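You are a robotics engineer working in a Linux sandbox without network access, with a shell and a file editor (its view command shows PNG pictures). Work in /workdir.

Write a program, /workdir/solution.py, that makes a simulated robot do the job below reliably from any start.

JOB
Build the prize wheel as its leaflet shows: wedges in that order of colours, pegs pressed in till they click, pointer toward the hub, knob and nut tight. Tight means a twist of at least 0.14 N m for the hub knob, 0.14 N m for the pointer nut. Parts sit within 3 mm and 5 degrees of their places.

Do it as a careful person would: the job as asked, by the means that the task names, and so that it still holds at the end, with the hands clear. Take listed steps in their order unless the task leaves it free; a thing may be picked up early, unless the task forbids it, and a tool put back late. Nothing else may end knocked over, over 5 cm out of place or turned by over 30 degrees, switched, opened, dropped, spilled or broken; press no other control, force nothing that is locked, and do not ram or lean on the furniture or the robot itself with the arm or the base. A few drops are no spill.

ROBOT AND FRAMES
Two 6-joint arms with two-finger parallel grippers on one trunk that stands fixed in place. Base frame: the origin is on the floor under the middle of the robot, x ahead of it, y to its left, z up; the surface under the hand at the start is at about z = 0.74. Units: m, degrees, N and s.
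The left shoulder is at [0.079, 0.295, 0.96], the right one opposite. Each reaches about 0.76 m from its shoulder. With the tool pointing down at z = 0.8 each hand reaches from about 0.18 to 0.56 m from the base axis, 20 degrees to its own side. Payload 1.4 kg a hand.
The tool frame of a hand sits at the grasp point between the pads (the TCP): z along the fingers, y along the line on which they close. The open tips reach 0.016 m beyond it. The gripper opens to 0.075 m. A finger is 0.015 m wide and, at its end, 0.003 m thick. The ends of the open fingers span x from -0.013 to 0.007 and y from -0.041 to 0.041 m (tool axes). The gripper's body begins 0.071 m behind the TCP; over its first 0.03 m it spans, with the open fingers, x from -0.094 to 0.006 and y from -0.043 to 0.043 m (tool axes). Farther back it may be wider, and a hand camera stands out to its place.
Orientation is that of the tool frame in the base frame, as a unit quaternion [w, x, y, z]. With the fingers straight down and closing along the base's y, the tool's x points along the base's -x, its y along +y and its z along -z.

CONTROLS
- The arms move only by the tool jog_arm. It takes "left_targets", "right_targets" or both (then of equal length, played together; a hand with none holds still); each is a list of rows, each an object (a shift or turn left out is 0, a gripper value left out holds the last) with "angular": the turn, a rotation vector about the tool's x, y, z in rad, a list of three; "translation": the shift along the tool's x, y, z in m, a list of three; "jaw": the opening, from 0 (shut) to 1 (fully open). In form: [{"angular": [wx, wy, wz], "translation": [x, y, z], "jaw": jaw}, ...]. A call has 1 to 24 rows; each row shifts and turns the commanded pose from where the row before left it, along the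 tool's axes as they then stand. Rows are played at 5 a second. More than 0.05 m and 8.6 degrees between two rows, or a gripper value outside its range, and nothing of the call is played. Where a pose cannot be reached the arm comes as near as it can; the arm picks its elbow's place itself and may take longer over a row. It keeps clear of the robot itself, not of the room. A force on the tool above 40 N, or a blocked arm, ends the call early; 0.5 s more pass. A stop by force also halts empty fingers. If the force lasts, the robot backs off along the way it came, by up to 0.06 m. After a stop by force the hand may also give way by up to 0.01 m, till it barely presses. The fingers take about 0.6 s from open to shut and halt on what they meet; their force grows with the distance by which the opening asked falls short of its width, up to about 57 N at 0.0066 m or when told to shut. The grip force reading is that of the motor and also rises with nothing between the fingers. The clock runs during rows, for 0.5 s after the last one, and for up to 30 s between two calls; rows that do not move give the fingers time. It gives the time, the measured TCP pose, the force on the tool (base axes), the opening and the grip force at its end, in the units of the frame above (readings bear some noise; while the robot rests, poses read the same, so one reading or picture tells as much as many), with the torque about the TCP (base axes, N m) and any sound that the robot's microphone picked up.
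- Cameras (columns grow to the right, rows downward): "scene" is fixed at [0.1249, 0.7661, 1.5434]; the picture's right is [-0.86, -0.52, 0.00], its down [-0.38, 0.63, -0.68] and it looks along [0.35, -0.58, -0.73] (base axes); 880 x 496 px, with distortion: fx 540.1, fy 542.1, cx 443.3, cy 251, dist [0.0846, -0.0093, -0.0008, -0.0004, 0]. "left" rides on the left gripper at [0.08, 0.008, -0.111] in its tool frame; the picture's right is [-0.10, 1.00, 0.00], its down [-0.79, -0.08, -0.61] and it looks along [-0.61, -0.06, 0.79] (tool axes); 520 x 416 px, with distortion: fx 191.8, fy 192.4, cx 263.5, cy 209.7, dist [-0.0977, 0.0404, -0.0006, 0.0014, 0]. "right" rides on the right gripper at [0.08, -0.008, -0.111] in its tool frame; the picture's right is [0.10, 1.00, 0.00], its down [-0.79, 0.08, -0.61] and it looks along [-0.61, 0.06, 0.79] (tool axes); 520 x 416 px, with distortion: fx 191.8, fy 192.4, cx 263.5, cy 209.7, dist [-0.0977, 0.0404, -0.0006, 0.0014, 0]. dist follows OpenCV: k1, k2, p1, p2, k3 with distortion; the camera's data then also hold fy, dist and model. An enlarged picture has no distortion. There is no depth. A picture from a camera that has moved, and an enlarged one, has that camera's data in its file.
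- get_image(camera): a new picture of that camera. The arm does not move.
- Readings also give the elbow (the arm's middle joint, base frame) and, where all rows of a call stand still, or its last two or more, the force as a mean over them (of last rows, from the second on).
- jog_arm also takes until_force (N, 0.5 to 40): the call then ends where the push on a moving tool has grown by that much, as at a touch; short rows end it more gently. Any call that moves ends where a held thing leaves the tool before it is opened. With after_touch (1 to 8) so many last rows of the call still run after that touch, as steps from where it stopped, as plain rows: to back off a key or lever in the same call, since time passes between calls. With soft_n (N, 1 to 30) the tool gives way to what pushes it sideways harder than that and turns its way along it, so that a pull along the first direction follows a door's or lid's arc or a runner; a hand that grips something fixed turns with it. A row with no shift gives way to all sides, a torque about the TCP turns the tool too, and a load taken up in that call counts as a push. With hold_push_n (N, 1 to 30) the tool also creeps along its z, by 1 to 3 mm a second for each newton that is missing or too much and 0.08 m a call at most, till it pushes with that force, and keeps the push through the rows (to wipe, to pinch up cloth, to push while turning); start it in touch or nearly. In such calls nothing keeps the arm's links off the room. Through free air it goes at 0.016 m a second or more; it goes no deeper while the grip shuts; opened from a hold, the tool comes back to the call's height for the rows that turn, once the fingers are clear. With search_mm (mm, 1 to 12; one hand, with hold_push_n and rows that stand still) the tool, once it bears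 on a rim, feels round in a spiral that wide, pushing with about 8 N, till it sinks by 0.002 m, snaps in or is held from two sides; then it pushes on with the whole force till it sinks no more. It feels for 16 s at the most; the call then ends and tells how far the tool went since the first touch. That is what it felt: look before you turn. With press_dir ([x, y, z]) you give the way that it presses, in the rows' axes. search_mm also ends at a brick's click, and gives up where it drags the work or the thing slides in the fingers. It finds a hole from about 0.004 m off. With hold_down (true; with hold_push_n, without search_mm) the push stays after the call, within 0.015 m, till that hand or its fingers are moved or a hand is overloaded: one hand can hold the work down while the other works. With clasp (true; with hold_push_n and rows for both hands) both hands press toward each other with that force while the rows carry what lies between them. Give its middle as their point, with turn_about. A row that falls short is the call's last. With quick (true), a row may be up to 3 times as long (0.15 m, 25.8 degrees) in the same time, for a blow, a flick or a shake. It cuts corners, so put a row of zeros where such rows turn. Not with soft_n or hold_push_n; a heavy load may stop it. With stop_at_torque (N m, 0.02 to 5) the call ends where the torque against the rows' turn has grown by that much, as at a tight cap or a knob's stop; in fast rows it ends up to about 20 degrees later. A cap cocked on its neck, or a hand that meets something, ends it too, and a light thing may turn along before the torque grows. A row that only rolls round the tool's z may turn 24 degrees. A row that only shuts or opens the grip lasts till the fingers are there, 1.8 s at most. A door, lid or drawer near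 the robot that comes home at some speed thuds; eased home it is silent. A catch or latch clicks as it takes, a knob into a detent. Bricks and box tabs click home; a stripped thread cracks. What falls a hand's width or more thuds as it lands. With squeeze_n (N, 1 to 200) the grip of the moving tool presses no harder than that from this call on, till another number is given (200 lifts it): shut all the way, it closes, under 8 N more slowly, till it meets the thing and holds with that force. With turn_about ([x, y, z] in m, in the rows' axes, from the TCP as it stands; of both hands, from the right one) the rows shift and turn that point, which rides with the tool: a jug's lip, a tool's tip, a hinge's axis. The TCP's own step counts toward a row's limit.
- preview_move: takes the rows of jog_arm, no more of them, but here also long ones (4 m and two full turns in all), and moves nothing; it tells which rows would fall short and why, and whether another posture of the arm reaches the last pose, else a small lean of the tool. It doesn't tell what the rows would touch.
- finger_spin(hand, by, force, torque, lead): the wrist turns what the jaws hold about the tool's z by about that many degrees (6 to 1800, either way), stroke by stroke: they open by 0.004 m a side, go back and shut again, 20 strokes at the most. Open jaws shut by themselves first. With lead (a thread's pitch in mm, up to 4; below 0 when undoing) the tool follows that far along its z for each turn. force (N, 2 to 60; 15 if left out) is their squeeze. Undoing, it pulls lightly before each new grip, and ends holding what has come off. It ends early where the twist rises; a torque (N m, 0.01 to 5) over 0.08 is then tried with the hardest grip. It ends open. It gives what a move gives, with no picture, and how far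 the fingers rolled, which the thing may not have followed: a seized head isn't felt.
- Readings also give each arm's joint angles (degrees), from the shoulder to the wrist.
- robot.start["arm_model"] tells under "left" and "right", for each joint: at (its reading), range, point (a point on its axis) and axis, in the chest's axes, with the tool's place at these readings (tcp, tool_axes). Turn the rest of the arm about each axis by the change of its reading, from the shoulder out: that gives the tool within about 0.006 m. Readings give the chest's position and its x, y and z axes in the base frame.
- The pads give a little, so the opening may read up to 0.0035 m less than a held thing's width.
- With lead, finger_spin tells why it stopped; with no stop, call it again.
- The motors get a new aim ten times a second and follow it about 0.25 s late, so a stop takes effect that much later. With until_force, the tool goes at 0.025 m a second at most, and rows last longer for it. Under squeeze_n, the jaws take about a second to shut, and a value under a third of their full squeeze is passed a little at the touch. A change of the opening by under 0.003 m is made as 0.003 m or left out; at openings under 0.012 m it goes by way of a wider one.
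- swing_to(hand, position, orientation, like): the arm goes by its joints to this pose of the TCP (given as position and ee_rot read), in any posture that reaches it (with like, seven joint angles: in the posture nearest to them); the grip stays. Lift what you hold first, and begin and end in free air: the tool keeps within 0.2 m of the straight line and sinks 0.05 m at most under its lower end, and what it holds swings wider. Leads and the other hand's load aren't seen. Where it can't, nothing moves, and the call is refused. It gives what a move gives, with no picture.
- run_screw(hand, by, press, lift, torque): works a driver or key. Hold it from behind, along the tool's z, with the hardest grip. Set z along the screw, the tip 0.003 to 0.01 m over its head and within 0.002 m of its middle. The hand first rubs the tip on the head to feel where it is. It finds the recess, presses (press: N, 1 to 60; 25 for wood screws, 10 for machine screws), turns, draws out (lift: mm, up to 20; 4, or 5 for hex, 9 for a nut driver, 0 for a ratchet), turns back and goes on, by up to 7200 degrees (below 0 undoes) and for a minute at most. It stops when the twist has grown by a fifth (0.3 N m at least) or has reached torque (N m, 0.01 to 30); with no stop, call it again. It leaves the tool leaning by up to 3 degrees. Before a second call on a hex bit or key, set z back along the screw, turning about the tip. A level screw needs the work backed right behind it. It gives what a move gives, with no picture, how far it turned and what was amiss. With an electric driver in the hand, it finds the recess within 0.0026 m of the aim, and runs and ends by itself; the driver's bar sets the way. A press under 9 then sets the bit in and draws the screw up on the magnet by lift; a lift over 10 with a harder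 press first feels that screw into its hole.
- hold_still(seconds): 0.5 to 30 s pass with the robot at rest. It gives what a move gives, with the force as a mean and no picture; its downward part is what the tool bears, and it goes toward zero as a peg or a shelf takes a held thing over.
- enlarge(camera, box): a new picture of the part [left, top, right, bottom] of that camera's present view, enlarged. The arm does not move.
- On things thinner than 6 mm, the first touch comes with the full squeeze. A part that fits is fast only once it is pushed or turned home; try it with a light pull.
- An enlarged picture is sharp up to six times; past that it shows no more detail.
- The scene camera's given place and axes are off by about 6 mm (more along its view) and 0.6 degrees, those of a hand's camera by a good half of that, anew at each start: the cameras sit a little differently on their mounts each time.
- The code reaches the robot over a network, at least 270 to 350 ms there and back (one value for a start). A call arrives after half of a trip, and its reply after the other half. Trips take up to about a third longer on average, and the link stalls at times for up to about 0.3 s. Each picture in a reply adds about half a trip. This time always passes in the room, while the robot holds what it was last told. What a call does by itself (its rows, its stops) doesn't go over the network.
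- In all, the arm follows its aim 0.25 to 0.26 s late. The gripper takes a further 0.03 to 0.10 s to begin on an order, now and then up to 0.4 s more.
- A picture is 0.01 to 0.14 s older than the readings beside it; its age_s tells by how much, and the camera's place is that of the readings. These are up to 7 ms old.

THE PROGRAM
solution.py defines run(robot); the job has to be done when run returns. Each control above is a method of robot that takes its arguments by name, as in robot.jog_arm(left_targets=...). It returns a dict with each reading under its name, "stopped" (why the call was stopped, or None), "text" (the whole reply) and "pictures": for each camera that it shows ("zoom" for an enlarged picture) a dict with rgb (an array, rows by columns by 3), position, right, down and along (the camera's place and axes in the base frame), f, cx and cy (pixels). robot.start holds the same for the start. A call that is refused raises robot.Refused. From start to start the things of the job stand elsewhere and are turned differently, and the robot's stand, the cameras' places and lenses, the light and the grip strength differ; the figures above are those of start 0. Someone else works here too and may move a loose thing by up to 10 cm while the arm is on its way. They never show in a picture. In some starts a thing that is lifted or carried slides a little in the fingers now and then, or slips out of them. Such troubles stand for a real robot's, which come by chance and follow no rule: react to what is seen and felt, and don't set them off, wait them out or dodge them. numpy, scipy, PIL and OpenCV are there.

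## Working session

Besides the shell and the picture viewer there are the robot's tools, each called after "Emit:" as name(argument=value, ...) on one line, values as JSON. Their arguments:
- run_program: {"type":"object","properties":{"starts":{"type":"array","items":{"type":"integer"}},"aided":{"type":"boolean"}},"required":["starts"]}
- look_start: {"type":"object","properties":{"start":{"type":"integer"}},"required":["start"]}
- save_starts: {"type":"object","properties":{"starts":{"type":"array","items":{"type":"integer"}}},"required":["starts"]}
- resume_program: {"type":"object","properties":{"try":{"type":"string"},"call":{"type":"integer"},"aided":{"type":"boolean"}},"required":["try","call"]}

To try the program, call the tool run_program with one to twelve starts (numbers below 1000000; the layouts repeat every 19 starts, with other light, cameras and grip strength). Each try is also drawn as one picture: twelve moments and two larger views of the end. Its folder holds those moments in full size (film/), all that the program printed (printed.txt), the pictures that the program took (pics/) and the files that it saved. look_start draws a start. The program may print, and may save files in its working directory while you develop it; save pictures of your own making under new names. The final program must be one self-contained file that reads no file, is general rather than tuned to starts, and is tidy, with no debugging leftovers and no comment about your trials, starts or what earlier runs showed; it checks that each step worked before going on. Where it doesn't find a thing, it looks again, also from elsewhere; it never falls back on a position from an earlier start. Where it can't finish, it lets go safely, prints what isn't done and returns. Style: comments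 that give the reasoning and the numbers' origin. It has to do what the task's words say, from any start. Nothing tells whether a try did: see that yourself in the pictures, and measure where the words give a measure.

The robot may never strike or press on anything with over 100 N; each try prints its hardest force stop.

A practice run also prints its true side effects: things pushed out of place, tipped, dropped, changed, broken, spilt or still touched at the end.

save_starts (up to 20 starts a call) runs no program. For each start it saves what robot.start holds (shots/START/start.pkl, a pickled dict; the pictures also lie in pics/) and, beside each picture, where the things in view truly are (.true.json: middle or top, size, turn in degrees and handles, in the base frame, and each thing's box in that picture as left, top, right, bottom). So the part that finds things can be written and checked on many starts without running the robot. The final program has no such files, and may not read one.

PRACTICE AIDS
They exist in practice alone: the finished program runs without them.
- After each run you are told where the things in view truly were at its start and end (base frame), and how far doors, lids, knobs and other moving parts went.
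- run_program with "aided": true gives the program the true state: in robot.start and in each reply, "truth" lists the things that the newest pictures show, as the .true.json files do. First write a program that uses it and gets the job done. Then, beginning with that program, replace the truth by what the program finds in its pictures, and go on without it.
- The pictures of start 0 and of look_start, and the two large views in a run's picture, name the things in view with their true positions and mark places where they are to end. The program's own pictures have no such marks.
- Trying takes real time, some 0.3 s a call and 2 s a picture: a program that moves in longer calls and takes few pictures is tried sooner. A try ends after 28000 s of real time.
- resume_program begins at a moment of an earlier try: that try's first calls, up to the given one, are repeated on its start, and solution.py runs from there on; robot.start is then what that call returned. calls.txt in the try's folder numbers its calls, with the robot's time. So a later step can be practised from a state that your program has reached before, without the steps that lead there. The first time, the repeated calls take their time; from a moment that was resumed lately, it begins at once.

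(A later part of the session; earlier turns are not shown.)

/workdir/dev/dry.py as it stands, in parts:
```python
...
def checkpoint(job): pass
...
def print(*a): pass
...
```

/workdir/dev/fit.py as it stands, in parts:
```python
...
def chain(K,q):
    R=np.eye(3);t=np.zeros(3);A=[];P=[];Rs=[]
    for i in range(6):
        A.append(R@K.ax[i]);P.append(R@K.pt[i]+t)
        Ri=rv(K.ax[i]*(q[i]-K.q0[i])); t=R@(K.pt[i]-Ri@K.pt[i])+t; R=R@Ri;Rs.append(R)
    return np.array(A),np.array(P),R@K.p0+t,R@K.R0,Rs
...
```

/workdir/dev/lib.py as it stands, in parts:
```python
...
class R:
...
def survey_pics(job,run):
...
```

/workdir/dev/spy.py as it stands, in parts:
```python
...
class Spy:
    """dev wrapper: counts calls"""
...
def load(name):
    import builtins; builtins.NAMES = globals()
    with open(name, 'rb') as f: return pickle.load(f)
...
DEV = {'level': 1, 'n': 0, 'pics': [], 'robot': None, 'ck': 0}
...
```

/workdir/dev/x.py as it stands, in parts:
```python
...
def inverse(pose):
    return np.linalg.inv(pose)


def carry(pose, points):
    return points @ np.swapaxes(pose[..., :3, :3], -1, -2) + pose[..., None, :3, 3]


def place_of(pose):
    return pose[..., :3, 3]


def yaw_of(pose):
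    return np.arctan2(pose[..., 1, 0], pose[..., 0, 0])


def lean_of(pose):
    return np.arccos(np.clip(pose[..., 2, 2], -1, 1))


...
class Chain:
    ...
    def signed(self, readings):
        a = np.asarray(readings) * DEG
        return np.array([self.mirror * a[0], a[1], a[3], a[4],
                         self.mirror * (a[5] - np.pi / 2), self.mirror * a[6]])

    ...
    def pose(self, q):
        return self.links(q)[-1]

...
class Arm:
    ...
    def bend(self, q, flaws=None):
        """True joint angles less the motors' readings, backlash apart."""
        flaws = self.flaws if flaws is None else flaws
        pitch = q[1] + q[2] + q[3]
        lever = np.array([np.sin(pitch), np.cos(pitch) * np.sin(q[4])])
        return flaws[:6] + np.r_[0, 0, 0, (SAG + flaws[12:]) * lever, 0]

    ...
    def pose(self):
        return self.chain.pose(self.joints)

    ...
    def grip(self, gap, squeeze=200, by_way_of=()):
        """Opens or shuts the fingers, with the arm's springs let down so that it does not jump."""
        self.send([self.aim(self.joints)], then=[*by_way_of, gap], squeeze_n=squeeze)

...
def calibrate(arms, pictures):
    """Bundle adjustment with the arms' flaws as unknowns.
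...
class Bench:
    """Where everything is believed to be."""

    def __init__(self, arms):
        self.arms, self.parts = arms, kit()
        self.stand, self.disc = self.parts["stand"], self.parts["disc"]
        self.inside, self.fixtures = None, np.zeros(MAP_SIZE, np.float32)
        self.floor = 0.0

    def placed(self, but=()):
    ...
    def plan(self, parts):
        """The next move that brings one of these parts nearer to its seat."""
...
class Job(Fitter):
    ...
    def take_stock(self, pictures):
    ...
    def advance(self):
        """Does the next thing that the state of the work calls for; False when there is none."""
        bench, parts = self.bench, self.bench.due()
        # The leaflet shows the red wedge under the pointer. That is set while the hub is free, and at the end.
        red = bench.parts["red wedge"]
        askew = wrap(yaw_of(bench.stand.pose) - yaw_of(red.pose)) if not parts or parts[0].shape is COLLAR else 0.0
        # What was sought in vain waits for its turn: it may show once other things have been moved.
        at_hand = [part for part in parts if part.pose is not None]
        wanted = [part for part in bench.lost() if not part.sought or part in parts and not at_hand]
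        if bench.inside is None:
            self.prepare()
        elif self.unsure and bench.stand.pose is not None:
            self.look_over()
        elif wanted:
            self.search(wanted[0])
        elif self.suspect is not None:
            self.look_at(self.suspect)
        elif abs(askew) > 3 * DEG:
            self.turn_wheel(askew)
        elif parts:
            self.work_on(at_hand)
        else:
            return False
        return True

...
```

```bash
cd /workdir; cat dev/lib.py; cat dev/src/30_calib.py | sed -n 55,108p; cat runs/064_start301/pics/003_left.json; ls runs/064_start301/pics | head -70 | grep png | tr '\n' ' '; grep -n "HAND_BACK\|def hand_shape" -A9 dev/src/42_parts.py | head -60
```

```text
import glob,pickle,sys,json,time
for _f in sorted(glob.glob('/workdir/dev/src/*.py')): exec(compile(open(_f).read(),_f,'exec'))
sys.path.insert(0,'/workdir/dev')
from m import montage
np.set_printoptions(suppress=True,precision=3,linewidth=200)
class Fake:
    def __init__(s,start): s.start=start
def mkpic(arm,raw,play,gap=0.075):
    p=Picture(raw,None);p.arm,p.play,p.gap=arm,play,gap
    p.motors=arm.chain.joints(camera_pose(raw)@inverse(arm.chain.mount));p.locate();return p
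exec(open('/workdir/dev/spy.py').read())
def sheet(ims,cols,f='dev/a.png',size=(520,417)):
    ims=[cv2.resize(np.ascontiguousarray(i),size,interpolation=cv2.INTER_AREA)[:,:,::-1] for i in ims]
    while len(ims)%cols: ims.append(ims[0]*0)
    cv2.imwrite(f,np.vstack([np.hstack(ims[i:i+cols]) for i in range(0,len(ims),cols)]))
def rectify(p,o,u,v,x0,x1,y0,y1,k=10,grid=5):
    X,Y=np.meshgrid(np.arange(x0*k,x1*k)/k,np.arange(y1*k,y0*k,-1)/k)
    px=p.project(np.array(o)+(X[...,None]*np.array(u)+Y[...,None]*np.array(v))*MM).astype(np.float32)
    im=cv2.remap(p.rgb,px[...,0],px[...,1],cv2.INTER_CUBIC);ov=im.copy()
    for x in range(int(np.ceil(x0/grid))*grid,x1,grid):
        cv2.line(ov,(int((x-x0)*k),0),(int((x-x0)*k),9999),(0,255,255) if x else (255,0,255),1)
        if x%(2*grid)==0: cv2.putText(im,str(x),(int((x-x0)*k)+2,12),0,.4,(255,255,0),1);cv2.putText(ov,str(x),(int((x-x0)*k)+2,12),0,.4,(255,255,0),1)
    for y in range(int(np.ceil(y0/grid))*grid,y1,grid):
        cv2.line(ov,(0,int((y1-y)*k)),(9999,int((y1-y)*k)),(0,255,255) if y else (255,0,255),1)
        if y%(2*grid)==0: cv2.putText(im,str(y),(2,int((y1-y)*k)-2),0,.4,(255,255,0),1);cv2.putText(ov,str(y),(2,int((y1-y)*k)-2),0,.4,(255,255,0),1)
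    return cv2.addWeighted(im,.65,ov,.35,0)
def side(p,o,*a,**k):
    d=np.array(o)-place_of(p.pose);u=unit(np.cross(d,UP));return rectify(p,o,u,UP,*a,**k)
def top(p,o,yaw,*a,**k):
    c,s=np.cos(yaw*DEG),np.sin(yaw*DEG);return rectify(p,o,[c,s,0],[-s,c,0],*a,**k)
def pack(ims,W=2000,f='dev/a.png'):
    out=np.zeros((4000,W,3),np.uint8);x=y=h=0
    for i in ims:
        if x+i.shape[1]>W: x=0;y+=h+4;h=0
        out[y:y+i.shape[0],x:x+i.shape[1]]=i;x+=i.shape[1]+4;h=max(h,i.shape[0])
    cv2.imwrite(f,out[:y+h,:,::-1])
def overlay(p,items,screens=(),k=1):
    im=cv2.resize(p.rgb,None,fx=k,fy=k,interpolation=cv2.INTER_CUBIC).copy()
    for (shape,pose),col in zip(items,itertools.cycle([(0,255,0),(255,0,255),(0,255,255),(255,255,0)])):
        for u,v in drawn_lines(p,shape,pose,screens)[0]: cv2.circle(im,(int(((u+.5)*k-.5)*16),int(((v+.5)*k-.5)*16)),10,col,-1,cv2.LINE_AA,4)
    return im
def sd(rot,yaw,xy,z): return np.diag(np.r_[rot*DEG,rot*DEG,yaw*DEG,xy*MM,xy*MM,z*MM]**2)
def judge(arms,verbose=True):
    obs=load('/workdir/dev/obs.pkl');E=[];X=[]
    for k,p,rel,c,tr in obs:
        p.arm=arms[SIDES.index(p.arm.side)];p.locate();T=p.pose@rel;E.append(carry(T,c[None])[0]-tr);X.append(tr)
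    E=np.array(E);X=np.array(X);A=np.concatenate([-cross_matrix(X-X.mean(0)),np.tile(np.eye(3),(len(X),1,1))],2).reshape(-1,6)
    w=np.linalg.lstsq(A,E.ravel(),rcond=None)[0];R=(E.ravel()-A@w).reshape(-1,3)
    if verbose:
        for o,r in zip(obs,R): print('  %-8s'%o[0],np.round(r/MM,1),np.round(o[1].joints/DEG))
    print('rigid',w[:3]/DEG,w[3:]/MM,'rms',R.std(0)/MM)

def truth_of(s):
    t=json.load(open(f'/workdir/shots/{s}/pics/000_scene.true.json'))['things']
    for c in('left','right'):
        t+=[o for o in json.load(open(f'/workdir/shots/{s}/pics/000_{c}.true.json'))['things'] if all(o['centre']!=u['centre'] for u in t)]
    return t
def pic_of(job, run, n):
    f=glob.glob(f'/workdir/runs/{run}/pics/{n:03d}_*.png')[0]; raw=json.load(open(f[:-3]+'json')); raw['rgb']=cv2.imread(f)[:,:,::-1].copy()
    best=None
    for arm in job.arms:
        p=Picture(raw,None); p.arm,p.play,p.gap=arm,arm.play*0,0.075
        p.motors=arm.chain.joints(arm.chain.seat@camera_pose(raw)@inverse(arm.chain.mount)); p.locate()
        side=f.split('_')[-1][:-4]
        d=apart(arm.chain.base,raw['position'])
        if best is None or d<best[0]: best=(d,p)
    return best[1]
class R:
    start=None; Refused=RuntimeError
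PAL=np.uint8([(90,120,100),(200,160,110),(255,255,255),(0,0,0),(20,20,120),(255,0,0),(255,140,0),(255,255,0),(0,200,0),(0,140,255),(160,0,200),(60,60,60)])
def call_pics(job,run,a,b):
    ns=sorted(set(int(f.split('/')[-1].split('_')[0]) for f in glob.glob(f'/workdir/runs/{run}/pics/*.png'))-{0})
    calls=[int(l.split()[0]) for l in open(f'/workdir/runs/{run}/calls.txt') if 'enlarge' in l or 'get_image' in l]
    out=[]
    for c,n in zip(calls,ns):
        if a<=c<=b:
            log=[l for l in open(f'/workdir/runs/{run}/log.txt') if ' travel ' in l and int(l.split()[0][1:])<c]
            arm=job.arms['right' in log[-1]]
            f=glob.glob(f'/workdir/runs/{run}/pics/{n:03d}_*.png')[0]; raw=json.load(open(f[:-3]+'json')); raw['rgb']=cv2.imread(f)[:,:,::-1].copy()
            p=Picture(raw,None); p.arm,p.play,p.gap,p.call=arm,arm.play*0,0.075,c
            p.motors=arm.chain.joints(arm.chain.seat@camera_pose(raw)@inverse(arm.chain.mount)); p.locate(); out.append(p)
    return out
def ck_before(run,n):
    import os
    return restore(R,run,max(k for k in (int(f[:-4]) for f in os.listdir(f'/workdir/runs/{run}/ck')) if k<=n))
def crop(p,point,r=0.035,im=None):
    c=p.project(np.array(point)[None])[0]; h=int(r*p.focal[0]/length(point-place_of(p.pose)))
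    return cv2.resize(cv2.getRectSubPix(np.ascontiguousarray(p.rgb if im is None else im),(2*h,2*h),tuple(map(float,c))),(210,210),interpolation=cv2.INTER_CUBIC)

def survey_pics(job,run):
    fs=[f for f in sorted(glob.glob(f'/workdir/runs/{run}/pics/*.png'),key=lambda f:int(f.split('/')[-1].split('_')[0])) if not f.split('/')[-1].startswith('000')][:26]
    out=[]
    for f in fs:
        raw=json.load(open(f[:-3]+'json')); raw['rgb']=cv2.imread(f)[:,:,::-1].copy(); arm=job.arms['right' in f]
        p=Picture(raw,None); p.arm,p.play,p.gap=arm,arm.play*0,0.075
        p.motors=arm.chain.joints(arm.chain.seat@camera_pose(raw)@inverse(arm.chain.mount)); p.locate(); out.append(p)
    return out
    # The flaws are small, so how they move the cameras is worked out once.
    poses, effect = place_cameras(unknowns), np.zeros((count, 6, len(spread)))
    for k, picture in enumerate(pictures):
        effect[k, :, 2 * flaw_count + 6 * k:][:, :6] = picture.arm.chain.jacobian(picture.joints,
                                                                                 place_of(poses[k]))
    for k in range(2 * flaw_count):
        moved = place_cameras(1e-4 * np.eye(len(spread))[k])
        effect[:, :, k] = [difference(a, b) / 1e-4 for a, b in zip(moved, poses)]
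    effect = effect.reshape(6 * count, -1)

    rays = np.einsum("nij,nj->ni", poses[view, :3, :3], unit(np.c_[seen, np.ones(len(seen))]))
    first = np.unique(spot, return_index=True)[1]
    anchor, direction = place_of(poses)[view[first]], rays[first]
    trials = np.linspace(0.1, 7, 60)
    baseline = anchor[spot] - place_of(poses)[view]
    nearness = trials[np.argmin([np.bincount(spot, np.minimum(length(
        unit(direction[spot] + trial * baseline) - rays), 0.3)) for trial in trials], axis=0)]

    def blocks(values, columns, total):
        return scipy.sparse.bsr_matrix((values, columns, np.arange(len(values) + 1)),
                                       shape=(values.shape[1] * len(values), values.shape[2] * total))

    for round_ in range(30):
        poses = place_cameras(unknowns)
        to_camera = np.swapaxes(poses[view, :3, :3], 1, 2)
        baseline = anchor[spot] - place_of(poses)[view]
        sight = direction[spot] + nearness[spot, None] * baseline
        local = np.einsum("nij,nj->ni", to_camera, sight)
        depth = np.maximum(local[:, 2:], 0.05)
        misfit = (local[:, :2] / depth - seen) * focal
        scale = max(0.5, 10 * 0.8 ** round_)      # outliers are shed step by step
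        weight = 1 / (0.6 * scale * np.sqrt(1 + (length(misfit) / scale) ** 2))
        slope = np.concatenate([np.tile(np.eye(2), (len(seen), 1, 1)), -(local[:, :2] / depth)[..., None]], 2)
        slope = slope * (focal * weight[:, None] / depth)[..., None] @ to_camera
        across = unit(np.cross(direction, [0.3, 0.5, 0.8]))
        tangents = np.stack([across, np.cross(direction, across)], 2)
        by_camera = blocks(np.concatenate([slope @ cross_matrix(sight), -slope * nearness[spot, None, None]], 2),
                           view, count).tocsr()
        by_spot = slope @ np.concatenate([tangents[spot], baseline[..., None]], 2)
        normal = np.tile(np.eye(3), (len(first), 1, 1))
        np.add.at(normal, spot, np.swapaxes(by_spot, 1, 2) @ by_spot)
        loose = blocks(np.linalg.inv(normal), np.arange(len(first)), len(first)).tocsr()
        by_spot = blocks(by_spot, spot, len(first)).tocsr()
        residual, both = (misfit * weight[:, None]).ravel(), by_camera.T @ by_spot
        reduced = (by_camera.T @ by_camera - both @ loose @ both.T).toarray()
        pull = by_camera.T @ residual - both @ (loose @ (by_spot.T @ residual))
        step = -np.linalg.solve(effect.T @ reduced @ effect + np.diag(spread ** -2.0),
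                                effect.T @ pull + unknowns / spread ** 2)
        spot_step = -(loose @ (by_spot.T @ residual + both.T @ (effect @ step))).reshape(-1, 3)
        unknowns = unknowns + step
        direction = unit(direction + np.einsum("nij,nj->ni", tangents, spot_step[:, :2]))
        nearness = np.clip(nearness + np.clip(spot_step[:, 2], -1, 1), 0, 10)
    place_cameras(unknowns)
    note('calibrated', np.median(length(misfit)))  # dev
{"position": [0.2212, 0.4273, 1.0872], "right": [0.0955, 0.9955, 0.0023], "down": [0.7964, -0.0778, 0.5997], "along": [0.5971, -0.0555, -0.8002], "f": 191.8, "cx": 263.5, "cy": 209.7, "fy": 192.4, "dist": [-0.0977, 0.0404, -0.0006, 0.0014, 0], "model": "radial", "age_s": 0.106}000_left.png 000_right.png 000_scene.png 003_left.png 006_left.png 008_left.png 011_left.png 013_left.png 016_left.png 019_left.png 021_left.png 024_left.png 026_left.png 029_left.png 032_left.png 034_left.png 038_right.png 040_right.png 043_right.png 045_right.png 048_right.png 051_right.png 053_right.png 056_right.png 058_right.png 061_right.png 063_right.png 066_right.png 069_right.png 077_zoom.png 091_zoom.png 094_zoom.png 098_zoom.png 105_zoom.png 117_zoom.png 51:def hand_shape(gap_mm):
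52-    """The hand in tool axes, measured in the other hand's pictures. The fingers come first."""
53-    # Sections of a finger: z, x of its slanting edge, thickness.
54-    sections = [(16, -4.5, 3), (-10, -29, 7.7), (-36, -54, 17.5), (-48, -72, 23), (-66, -72, 25)]
55-    fingers = [Solid([(x, sign * (gap_mm / 2 + y), z) for z, edge, thick in pair
56-                      for x in (edge, 7.5) for y in (-0.5, thick - 0.5)])
57-               for pair in zip(sections, sections[1:]) for sign in (1, -1)]
58-    return Shape(fingers + [box((-98, -70), (-gap_mm / 2 - 25, gap_mm / 2 + 25), (-50, -66)),
59-                            box((-100, 8), (-47, 47), (-64, -110)), lathe((30, -92), (30, -205), x=-44, sides=12)])
60-
--
63:HAND_BACK = [box((72, 102), (-22, 22), (-103, -134)), box((8, 75), (-12, 12), (-112, -134)),
64-             box((-140, -44), (-32, 32), (-135, -200))]
```

```bash
cd /workdir; sed -n 48,64p dev/src/42_parts.py; cat > /tmp/t301.py <<'E'
exec(open('dev/lib.py').read())
def note(*a,level=1):
    if a[0] in('found','calibrated','PLAN'): print(*map(fmt,a))
st=pickle.load(open('shots/301/start.pkl','rb')); R.start=st
job=Job(R); P=survey_pics(job,'064_start301')
calibrate(job.arms,P)
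for a in job.arms: print(a.side,a.flaws[:6]/DEG,'crook',a.chain.crook/DEG,'limits',a.chain.limits[:,2]/DEG)
job.take_stock(P)
for p in job.bench.parts.values(): print(p.name, None if p.pose is None else place_of(p.pose)/MM, p.rests.index(p.rest))
DEV['robot']=Spy(R,1); os.chdir('/tmp'); 
for a in job.arms: a.robot=None
checkpoint(job)
arm=job.arms[1]
q=arm.chain.signed([19.4, 66.5, 0.0, 54.5, 17.1, 91.9, 4.0]); q=q+arm.bend(q); T=arm.chain.pose(q)
print('tool',place_of(T)/MM,180-lean_of(T)/DEG)
post=job.bench.parts['post']
print('post top in tool',carry(inverse(T),np.array([[.592,-.097,.060]]))/MM, 'believed', carry(inverse(T),carry(post.pose,np.array([[0,0,.06]])))/MM)
leg=job.bench.plan([job.bench.parts['red wedge']]); T2=leg.part.pose@leg.grip.approach
print(leg.cost,leg.arm.side,place_of(T2)/MM,180-lean_of(T2)/DEG, yaw_of(T2)/DEG,yaw_of(T)/DEG)
E
time python3 /tmp/t301.py 2>&1 | grep -v "^found"
```

```text
@functools.lru_cache(maxsize=None)
def hand_shape(gap_mm):
    """The hand in tool axes, measured in the other hand's pictures. The fingers come first."""
    # Sections of a finger: z, x of its slanting edge, thickness.
    sections = [(16, -4.5, 3), (-10, -29, 7.7), (-36, -54, 17.5), (-48, -72, 23), (-66, -72, 25)]
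    fingers = [Solid([(x, sign * (gap_mm / 2 + y), z) for z, edge, thick in pair
                      for x in (edge, 7.5) for y in (-0.5, thick - 0.5)])
               for pair in zip(sections, sections[1:]) for sign in (1, -1)]
    return Shape(fingers + [box((-98, -70), (-gap_mm / 2 - 25, gap_mm / 2 + 25), (-50, -66)),
                            box((-100, 8), (-47, 47), (-64, -110)), lathe((30, -92), (30, -205), x=-44, sides=12)])


# What the hand's camera cannot see of the hand: itself, its bracket and the wrist motor.
HAND_BACK = [box((72, 102), (-22, 22), (-103, -134)), box((8, 75), (-12, 12), (-112, -134)),
             box((-140, -44), (-32, 32), (-135, -200))]
calibrated 0.23
left [-2.044  0.792 -0.105 -1.815  0.333 -4.759] crook 13.759873146624248 limits [  2. 175.]
right [-2.465  1.155 -0.131  3.676  0.557 -2.764] crook 13.783214732098111 limits [  2. 175.]
stand [615.733  69.355   0.324] 0
bearing [472.765  60.217   0.   ] 0
disc [615.446 295.97    0.   ] 0
red wedge [ 637.611 -136.442    0.985] 0
yellow wedge [ 379.833 -269.817    0.306] 0
blue wedge [ 505.274 -231.485    0.   ] 0
orange wedge [ 417.37  -137.059    0.521] 0
green wedge [ 641.251 -232.494    0.067] 0
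purple wedge [ 507.799 -122.572    0.   ] 0
peg 1 [381.93  392.681   7.245] 0
peg 2 [471.252 419.124   7.   ] 0
peg 3 [440.404 516.133   8.178] 0
peg 4 [479.488 380.904   7.083] 0
peg 5 [463.124 290.706   7.   ] 0
peg 6 [471.051 259.395   7.   ] 0
collar [ 579.146 -167.636    0.   ] 0
knob [478.991 -34.648   0.   ] 0
post [ 582.639 -122.472    0.   ] 0
pointer [412.31   79.619   0.004] 0
nut [394.138 -64.544   0.   ] 0
tool [ 646.045 -127.648   32.963] 37.83589602337668
post top in tool [[ 18.01   42.427 -49.667]] believed [[ 30.57   20.109 -58.645]]
7.615842404434805 right [ 643.117 -130.812   20.257] 37.0 -165.43145530219024 -164.32666348681397
real	0m28.323s
user	0m48.108s
sys	0m0.654s
```

```bash
cd /workdir; ls runs/066_start301/pics | tail -4; python3 - <<'E'
import cv2,numpy as np,glob,os
ims=[]
for r in('066','067'):
    fs=sorted(glob.glob(f'runs/{r}_start301/pics/*.png'),key=lambda f:int(os.path.basename(f).split('_')[0]))[-2:]
    ims.append(np.hstack([cv2.resize(cv2.imread(f),(800,500)) for f in fs]))
cv2.imwrite('/tmp/a.png',np.vstack(ims))
E
```

```text
517_zoom.json
517_zoom.png
518_right.json
518_right.png
```

View /tmp/a.png

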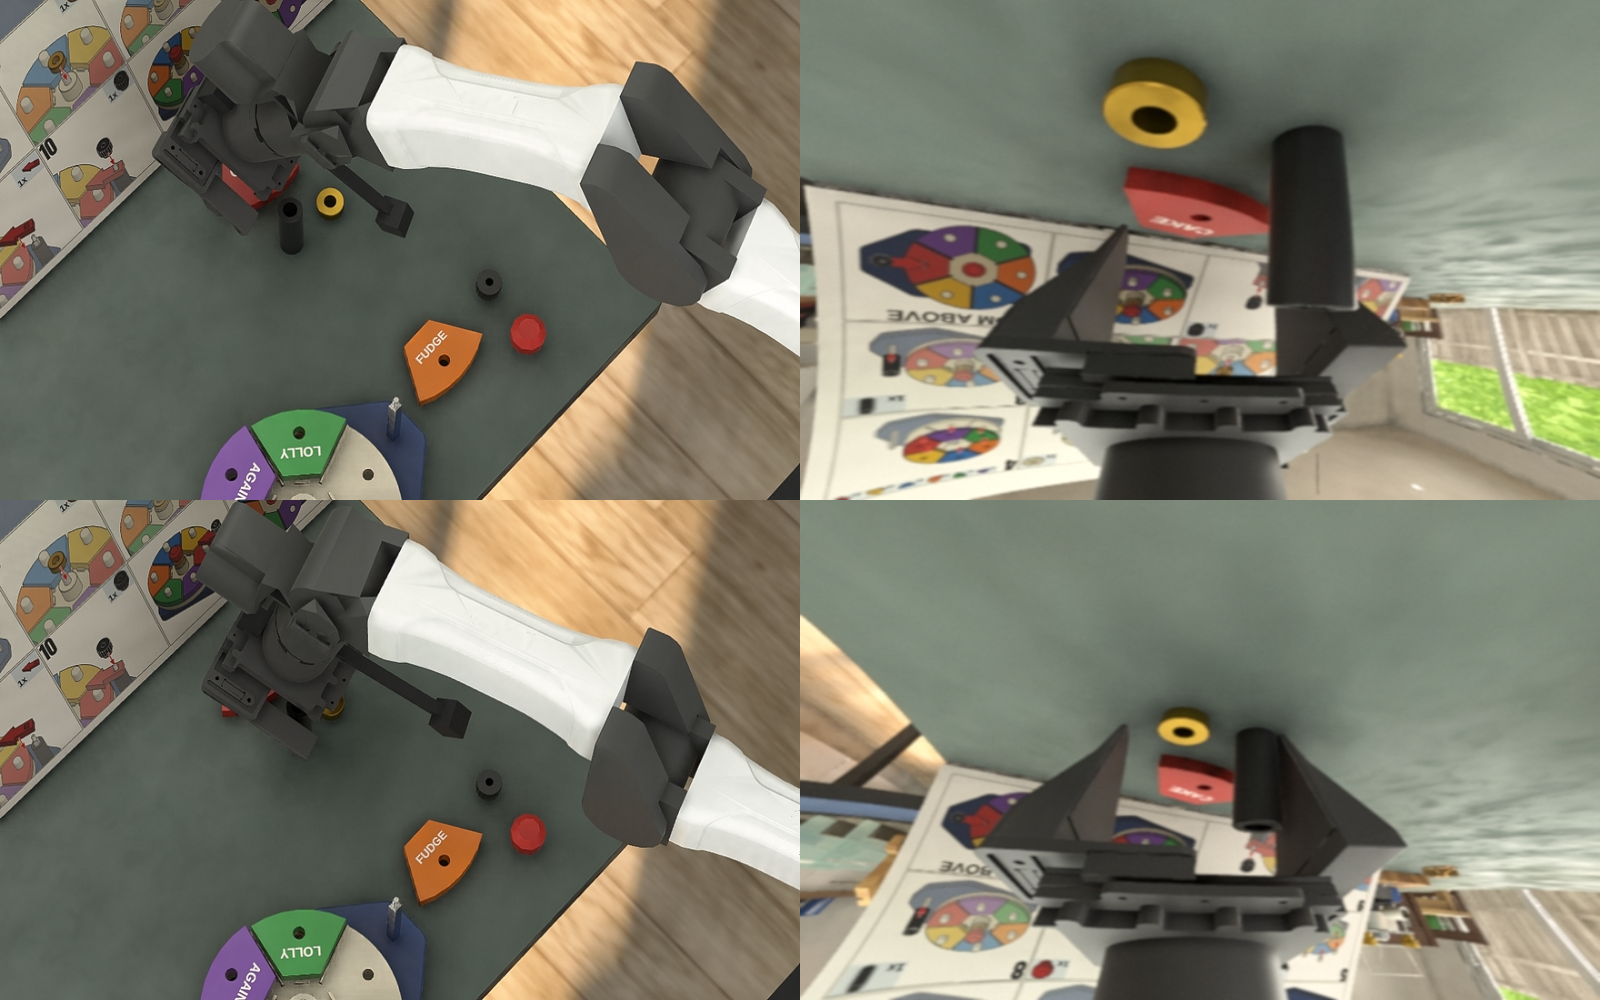

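```bash
cd /workdir; sed -n 446,468p runs/064_start301/calls.txt | awk '{printf "%s:%.1f ", $1, $2-p; p=$2}'; cat > solution.py <<'E'
import numpy as np, cv2
from scipy.spatial.transform import Rotation as R
def brief(r):
    print(r['t'], r['right_position'], r['right_ee_rot'], r['right_contact_force'], r['right_moment'], r['right_finger_gap'], r['right_joint angles'], (r.get('stopped') or '')[:20])
def run(robot):
    r = robot.start; brief(r)
    robot.enlarge(camera='right', box=[120, 80, 400, 304])
    robot.enlarge(camera='scene', box=[370, 120, 520, 204])
    for k in range(5):
        M = R.from_quat(np.roll(r['right_ee_rot'], -1)).as_matrix()
        r = robot.jog_arm(right_targets=[{'translation': (M.T @ [0, 0, -.003]).tolist()}]); brief(r)
E
```

```text
446:1121.9 447:2.4 448:3.4 449:3.2 450:3.3 451:3.3 452:3.3 453:3.3 454:2.5 455:3.3 456:3.3 457:3.3 458:3.3 459:3.2 460:3.3 461:1.5 462:1.3 463:2.7 464:2.6 465:3.2 466:3.3 467:0.4 468:3.2 
```

Emit:
resume_program(try="064_start301", call=454)

```text
start 301: the program ran to its end; ended at 1153 s after 7 calls; force stops 1, the hardest at 40 N; side effects: none; picture: runs/069_start301/film.png
truly, at the start (base frame, m): wheel stand middle [0.617, 0.069, 0.79], turned -90.0 degrees; thrust bearing middle [0.477, 0.081, 0.746], turned 140.0 degrees; wheel disc middle [0.61, 0.321, 0.756], turned -85.0 degrees; prize wedge middle [0.655, -0.11, 0.746], turned 167.0 degrees; prize wedge middle [0.397, -0.245, 0.746], turned -95.0 degrees; prize wedge middle [0.513, -0.21, 0.746], turned 17.0 degrees; prize wedge middle [0.436, -0.117, 0.746], turned -179.0 degrees; prize wedge middle [0.654, -0.211, 0.746], turned 91.0 degrees; prize wedge middle [0.525, -0.1, 0.746], turned 178.0 degrees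; hub collar middle [0.591, -0.142, 0.745], turned -111.0 degrees; pointer post middle [0.592, -0.097, 0.77], turned 70.0 degrees; pointer middle [0.399, 0.086, 0.745], turned 36.0 degrees; wheel peg middle [0.466, 0.456, 0.747], turned -10.0 degrees; wheel peg middle [0.484, 0.387, 0.747], turned 40.0 degrees; wheel peg middle [0.453, 0.267, 0.747], turned 133.0 degrees; wheel peg middle [0.361, 0.422, 0.747], turned 45.0 degrees
truly, at the end (base frame, m): wheel stand middle [0.414, 0.034, 0.79], turned -90.0 degrees; wheel disc middle [0.414, 0.06, 0.789], turned 139.0 degrees; prize wedge middle [0.655, -0.11, 0.746], turned 167.0 degrees; prize wedge middle [0.371, 0.097, 0.791], turned 137.0 degrees; prize wedge middle [0.36, 0.04, 0.791], turned -161.0 degrees; prize wedge middle [0.436, -0.117, 0.746], turned -179.0 degrees; prize wedge middle [0.456, 0.024, 0.791], turned -40.0 degrees; prize wedge middle [0.469, 0.078, 0.791], turned 18.0 degrees; hub collar middle [0.591, -0.142, 0.745], turned -111.0 degrees; pointer post middle [0.592, -0.097, 0.77], turned 70.0 degrees; pointer middle [0.493, 0.239, 0.745], turned 42.0 degrees; wheel peg middle [0.466, 0.456, 0.747], turned -10.0 degrees; wheel peg middle [0.484, 0.387, 0.747], turned 40.0 degrees; wheel peg middle [0.453, 0.267, 0.747], turned 133.0 degrees; wheel peg middle [0.361, 0.422, 0.747], turned 45.0 degrees; wheel peg middle [0.422, 0.516, 0.747], turned 167.0 degrees
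1146.6 [0.6574, -0.0916, 0.788] [0.359, -0.119, 0.924, 0.057] [-4.2, -1.8, 1.9] [0.02, 0.05, 0.04] 0.0748 [19.5, 65.9, 0.0, 54.7, 16.8, 92.1, 4.0] 
1148.9 [0.6574, -0.0921, 0.7841] [0.358, -0.119, 0.924, 0.057] [-8.3, -2.7, 1.7] [-0.04, 0.02, 0.03] 0.0748 [19.4, 66.3, 0.0, 54.7, 16.5, 92.0, 4.0] 
1150.0 [0.6587, -0.0908, 0.7831] [0.361, -0.12, 0.923, 0.058] [-9.9, -3.3, 1.5] [0.06, -0.01, 0.01] 0.0748 [19.5, 66.6, 0.0, 54.7, 15.9, 92.1, 3.9] 
1151.1 [0.6594, -0.0907, 0.7793] [0.36, -0.119, 0.924, 0.058] [-9.3, -4.3, 1.1] [0.03, -0.02, 0.05] 0.0748 [19.5, 67.3, 0.0, 54.0, 15.9, 92.1, 4.0] 
1152.2 [0.6591, -0.0907, 0.7764] [0.359, -0.12, 0.924, 0.058] [-3.1, -1.0, 0.7] [0.0, 0.05, 0.05] 0.0748 [19.5, 67.7, 0.0, 53.9, 15.9, 92.1, 4.0] 
1153.3 [0.6589, -0.0909, 0.7747] [0.358, -0.12, 0.924, 0.058] [-4.1, -0.6, 0.9] [-0.02, 0.03, 0.0] 0.0748 [19.5, 67.9, 0.0, 53.9, 15.8, 92.1, 3.9]
```

```bash
cd /workdir; cat > solution.py <<'E'
import numpy as np, cv2
def brief(r):
    print(r['t'], r['right_position'], r['right_ee_rot'], r['right_contact_force'], r['right_joint angles'], (r.get('stopped') or '')[:20])
def run(robot):
    r = robot.start; brief(r)
    for k in range(3):
        r = robot.jog_arm(right_targets=[{'translation': [0, 0, 0]}] * 3); brief(r)
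    r = robot.jog_arm(right_targets=[{'translation': [0, 0, 0.0002]}] * 3); brief(r)
    r = robot.jog_arm(right_targets=[{'translation': [0, 0, 0.0]}] * 3); brief(r)
    r = robot.jog_arm(right_targets=[{'translation': [0, 0, 0.002]}] * 3); brief(r)
    r = robot.jog_arm(right_targets=[{'translation': [0, 0, -0.002]}] * 3); brief(r)
E
```

```text
(no output)
```

Emit:
resume_program(try="064_start301", call=430)

```text
start 301: the program ran to its end; ended at 1090 s after 7 calls; force stops 1, the hardest at 40 N; side effects: none; picture: runs/070_start301/film.png
truly, at the start (base frame, m): wheel stand middle [0.617, 0.069, 0.79], turned -90.0 degrees; thrust bearing middle [0.477, 0.081, 0.746], turned 140.0 degrees; wheel disc middle [0.61, 0.321, 0.756], turned -85.0 degrees; prize wedge middle [0.655, -0.11, 0.746], turned 167.0 degrees; prize wedge middle [0.397, -0.245, 0.746], turned -95.0 degrees; prize wedge middle [0.513, -0.21, 0.746], turned 17.0 degrees; prize wedge middle [0.436, -0.117, 0.746], turned -179.0 degrees; prize wedge middle [0.654, -0.211, 0.746], turned 91.0 degrees; prize wedge middle [0.525, -0.1, 0.746], turned 178.0 degrees; hub collar middle [0.591, -0.142, 0.745], turned -111.0 degrees; pointer post middle [0.592, -0.097, 0.77], turned 70.0 degrees; pointer middle [0.399, 0.086, 0.745], turned 36.0 degrees; wheel peg middle [0.466, 0.456, 0.747], turned -10.0 degrees; wheel peg middle [0.484, 0.387, 0.747], turned 40.0 degrees; wheel peg middle [0.453, 0.267, 0.747], turned 133.0 degrees; wheel peg middle [0.361, 0.422, 0.747], turned 45.0 degrees
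truly, at the end (base frame, m): wheel stand middle [0.414, 0.034, 0.79], turned -90.0 degrees; wheel disc middle [0.414, 0.06, 0.789], turned 139.0 degrees; prize wedge middle [0.655, -0.11, 0.746], turned 167.0 degrees; prize wedge middle [0.371, 0.097, 0.791], turned 137.0 degrees; prize wedge middle [0.36, 0.04, 0.791], turned -161.0 degrees; prize wedge middle [0.436, -0.117, 0.746], turned -179.0 degrees; prize wedge middle [0.456, 0.024, 0.791], turned -40.0 degrees; prize wedge middle [0.469, 0.078, 0.791], turned 18.0 degrees; hub collar middle [0.591, -0.142, 0.745], turned -111.0 degrees; pointer post middle [0.592, -0.097, 0.77], turned 70.0 degrees; pointer middle [0.493, 0.239, 0.745], turned 42.0 degrees; wheel peg middle [0.466, 0.456, 0.747], turned -10.0 degrees; wheel peg middle [0.484, 0.387, 0.747], turned 40.0 degrees; wheel peg middle [0.453, 0.267, 0.747], turned 133.0 degrees; wheel peg middle [0.361, 0.422, 0.747], turned 45.0 degrees; wheel peg middle [0.422, 0.516, 0.747], turned 167.0 degrees
1079.8 [0.4495, 0.0367, 0.8125] [0.065, -0.41, 0.909, 0.041] [1.2, 0.7, -4.4] [40.7, 71.9, 0.0, 28.5, 71.1, 87.7, -7.6] stopped in row 9 (ri
1081.3 [0.4619, 0.0461, 0.8353] [0.106, -0.408, 0.905, 0.053] [6.6, 5.6, -0.3] [40.6, 68.5, 0.0, 30.2, 67.9, 87.6, -7.7] 
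1082.8 [0.4619, 0.0461, 0.8353] [0.106, -0.408, 0.905, 0.053] [6.6, 5.6, 0.4] [40.6, 68.5, 0.0, 30.2, 67.9, 87.6, -7.7] 
1084.3 [0.4619, 0.046, 0.8353] [0.106, -0.408, 0.905, 0.053] [6.8, 5.2, 0.6] [40.6, 68.5, 0.0, 30.2, 67.9, 87.6, -7.7] 
1085.8 [0.4618, 0.046, 0.8354] [0.106, -0.408, 0.905, 0.053] [6.2, 4.8, -0.1] [40.6, 68.5, 0.0, 30.2, 67.9, 87.6, -7.7] 
1087.3 [0.4618, 0.046, 0.8354] [0.106, -0.408, 0.905, 0.053] [6.5, 5.5, -0.3] [40.6, 68.4, 0.0, 30.3, 67.9, 87.6, -7.7] 
1088.8 [0.4624, 0.046, 0.8329] [0.108, -0.408, 0.905, 0.053] [-2.2, -1.3, -1.1] [40.6, 68.1, 0.0, 31.5, 66.8, 87.6, -7.7] 
1090.3 [0.4626, 0.0458, 0.8337] [0.108, -0.408, 0.905, 0.053] [-4.1, -2.1, -2.4] [40.6, 68.1, 0.0, 31.4, 66.9, 87.6, -7.7]
```

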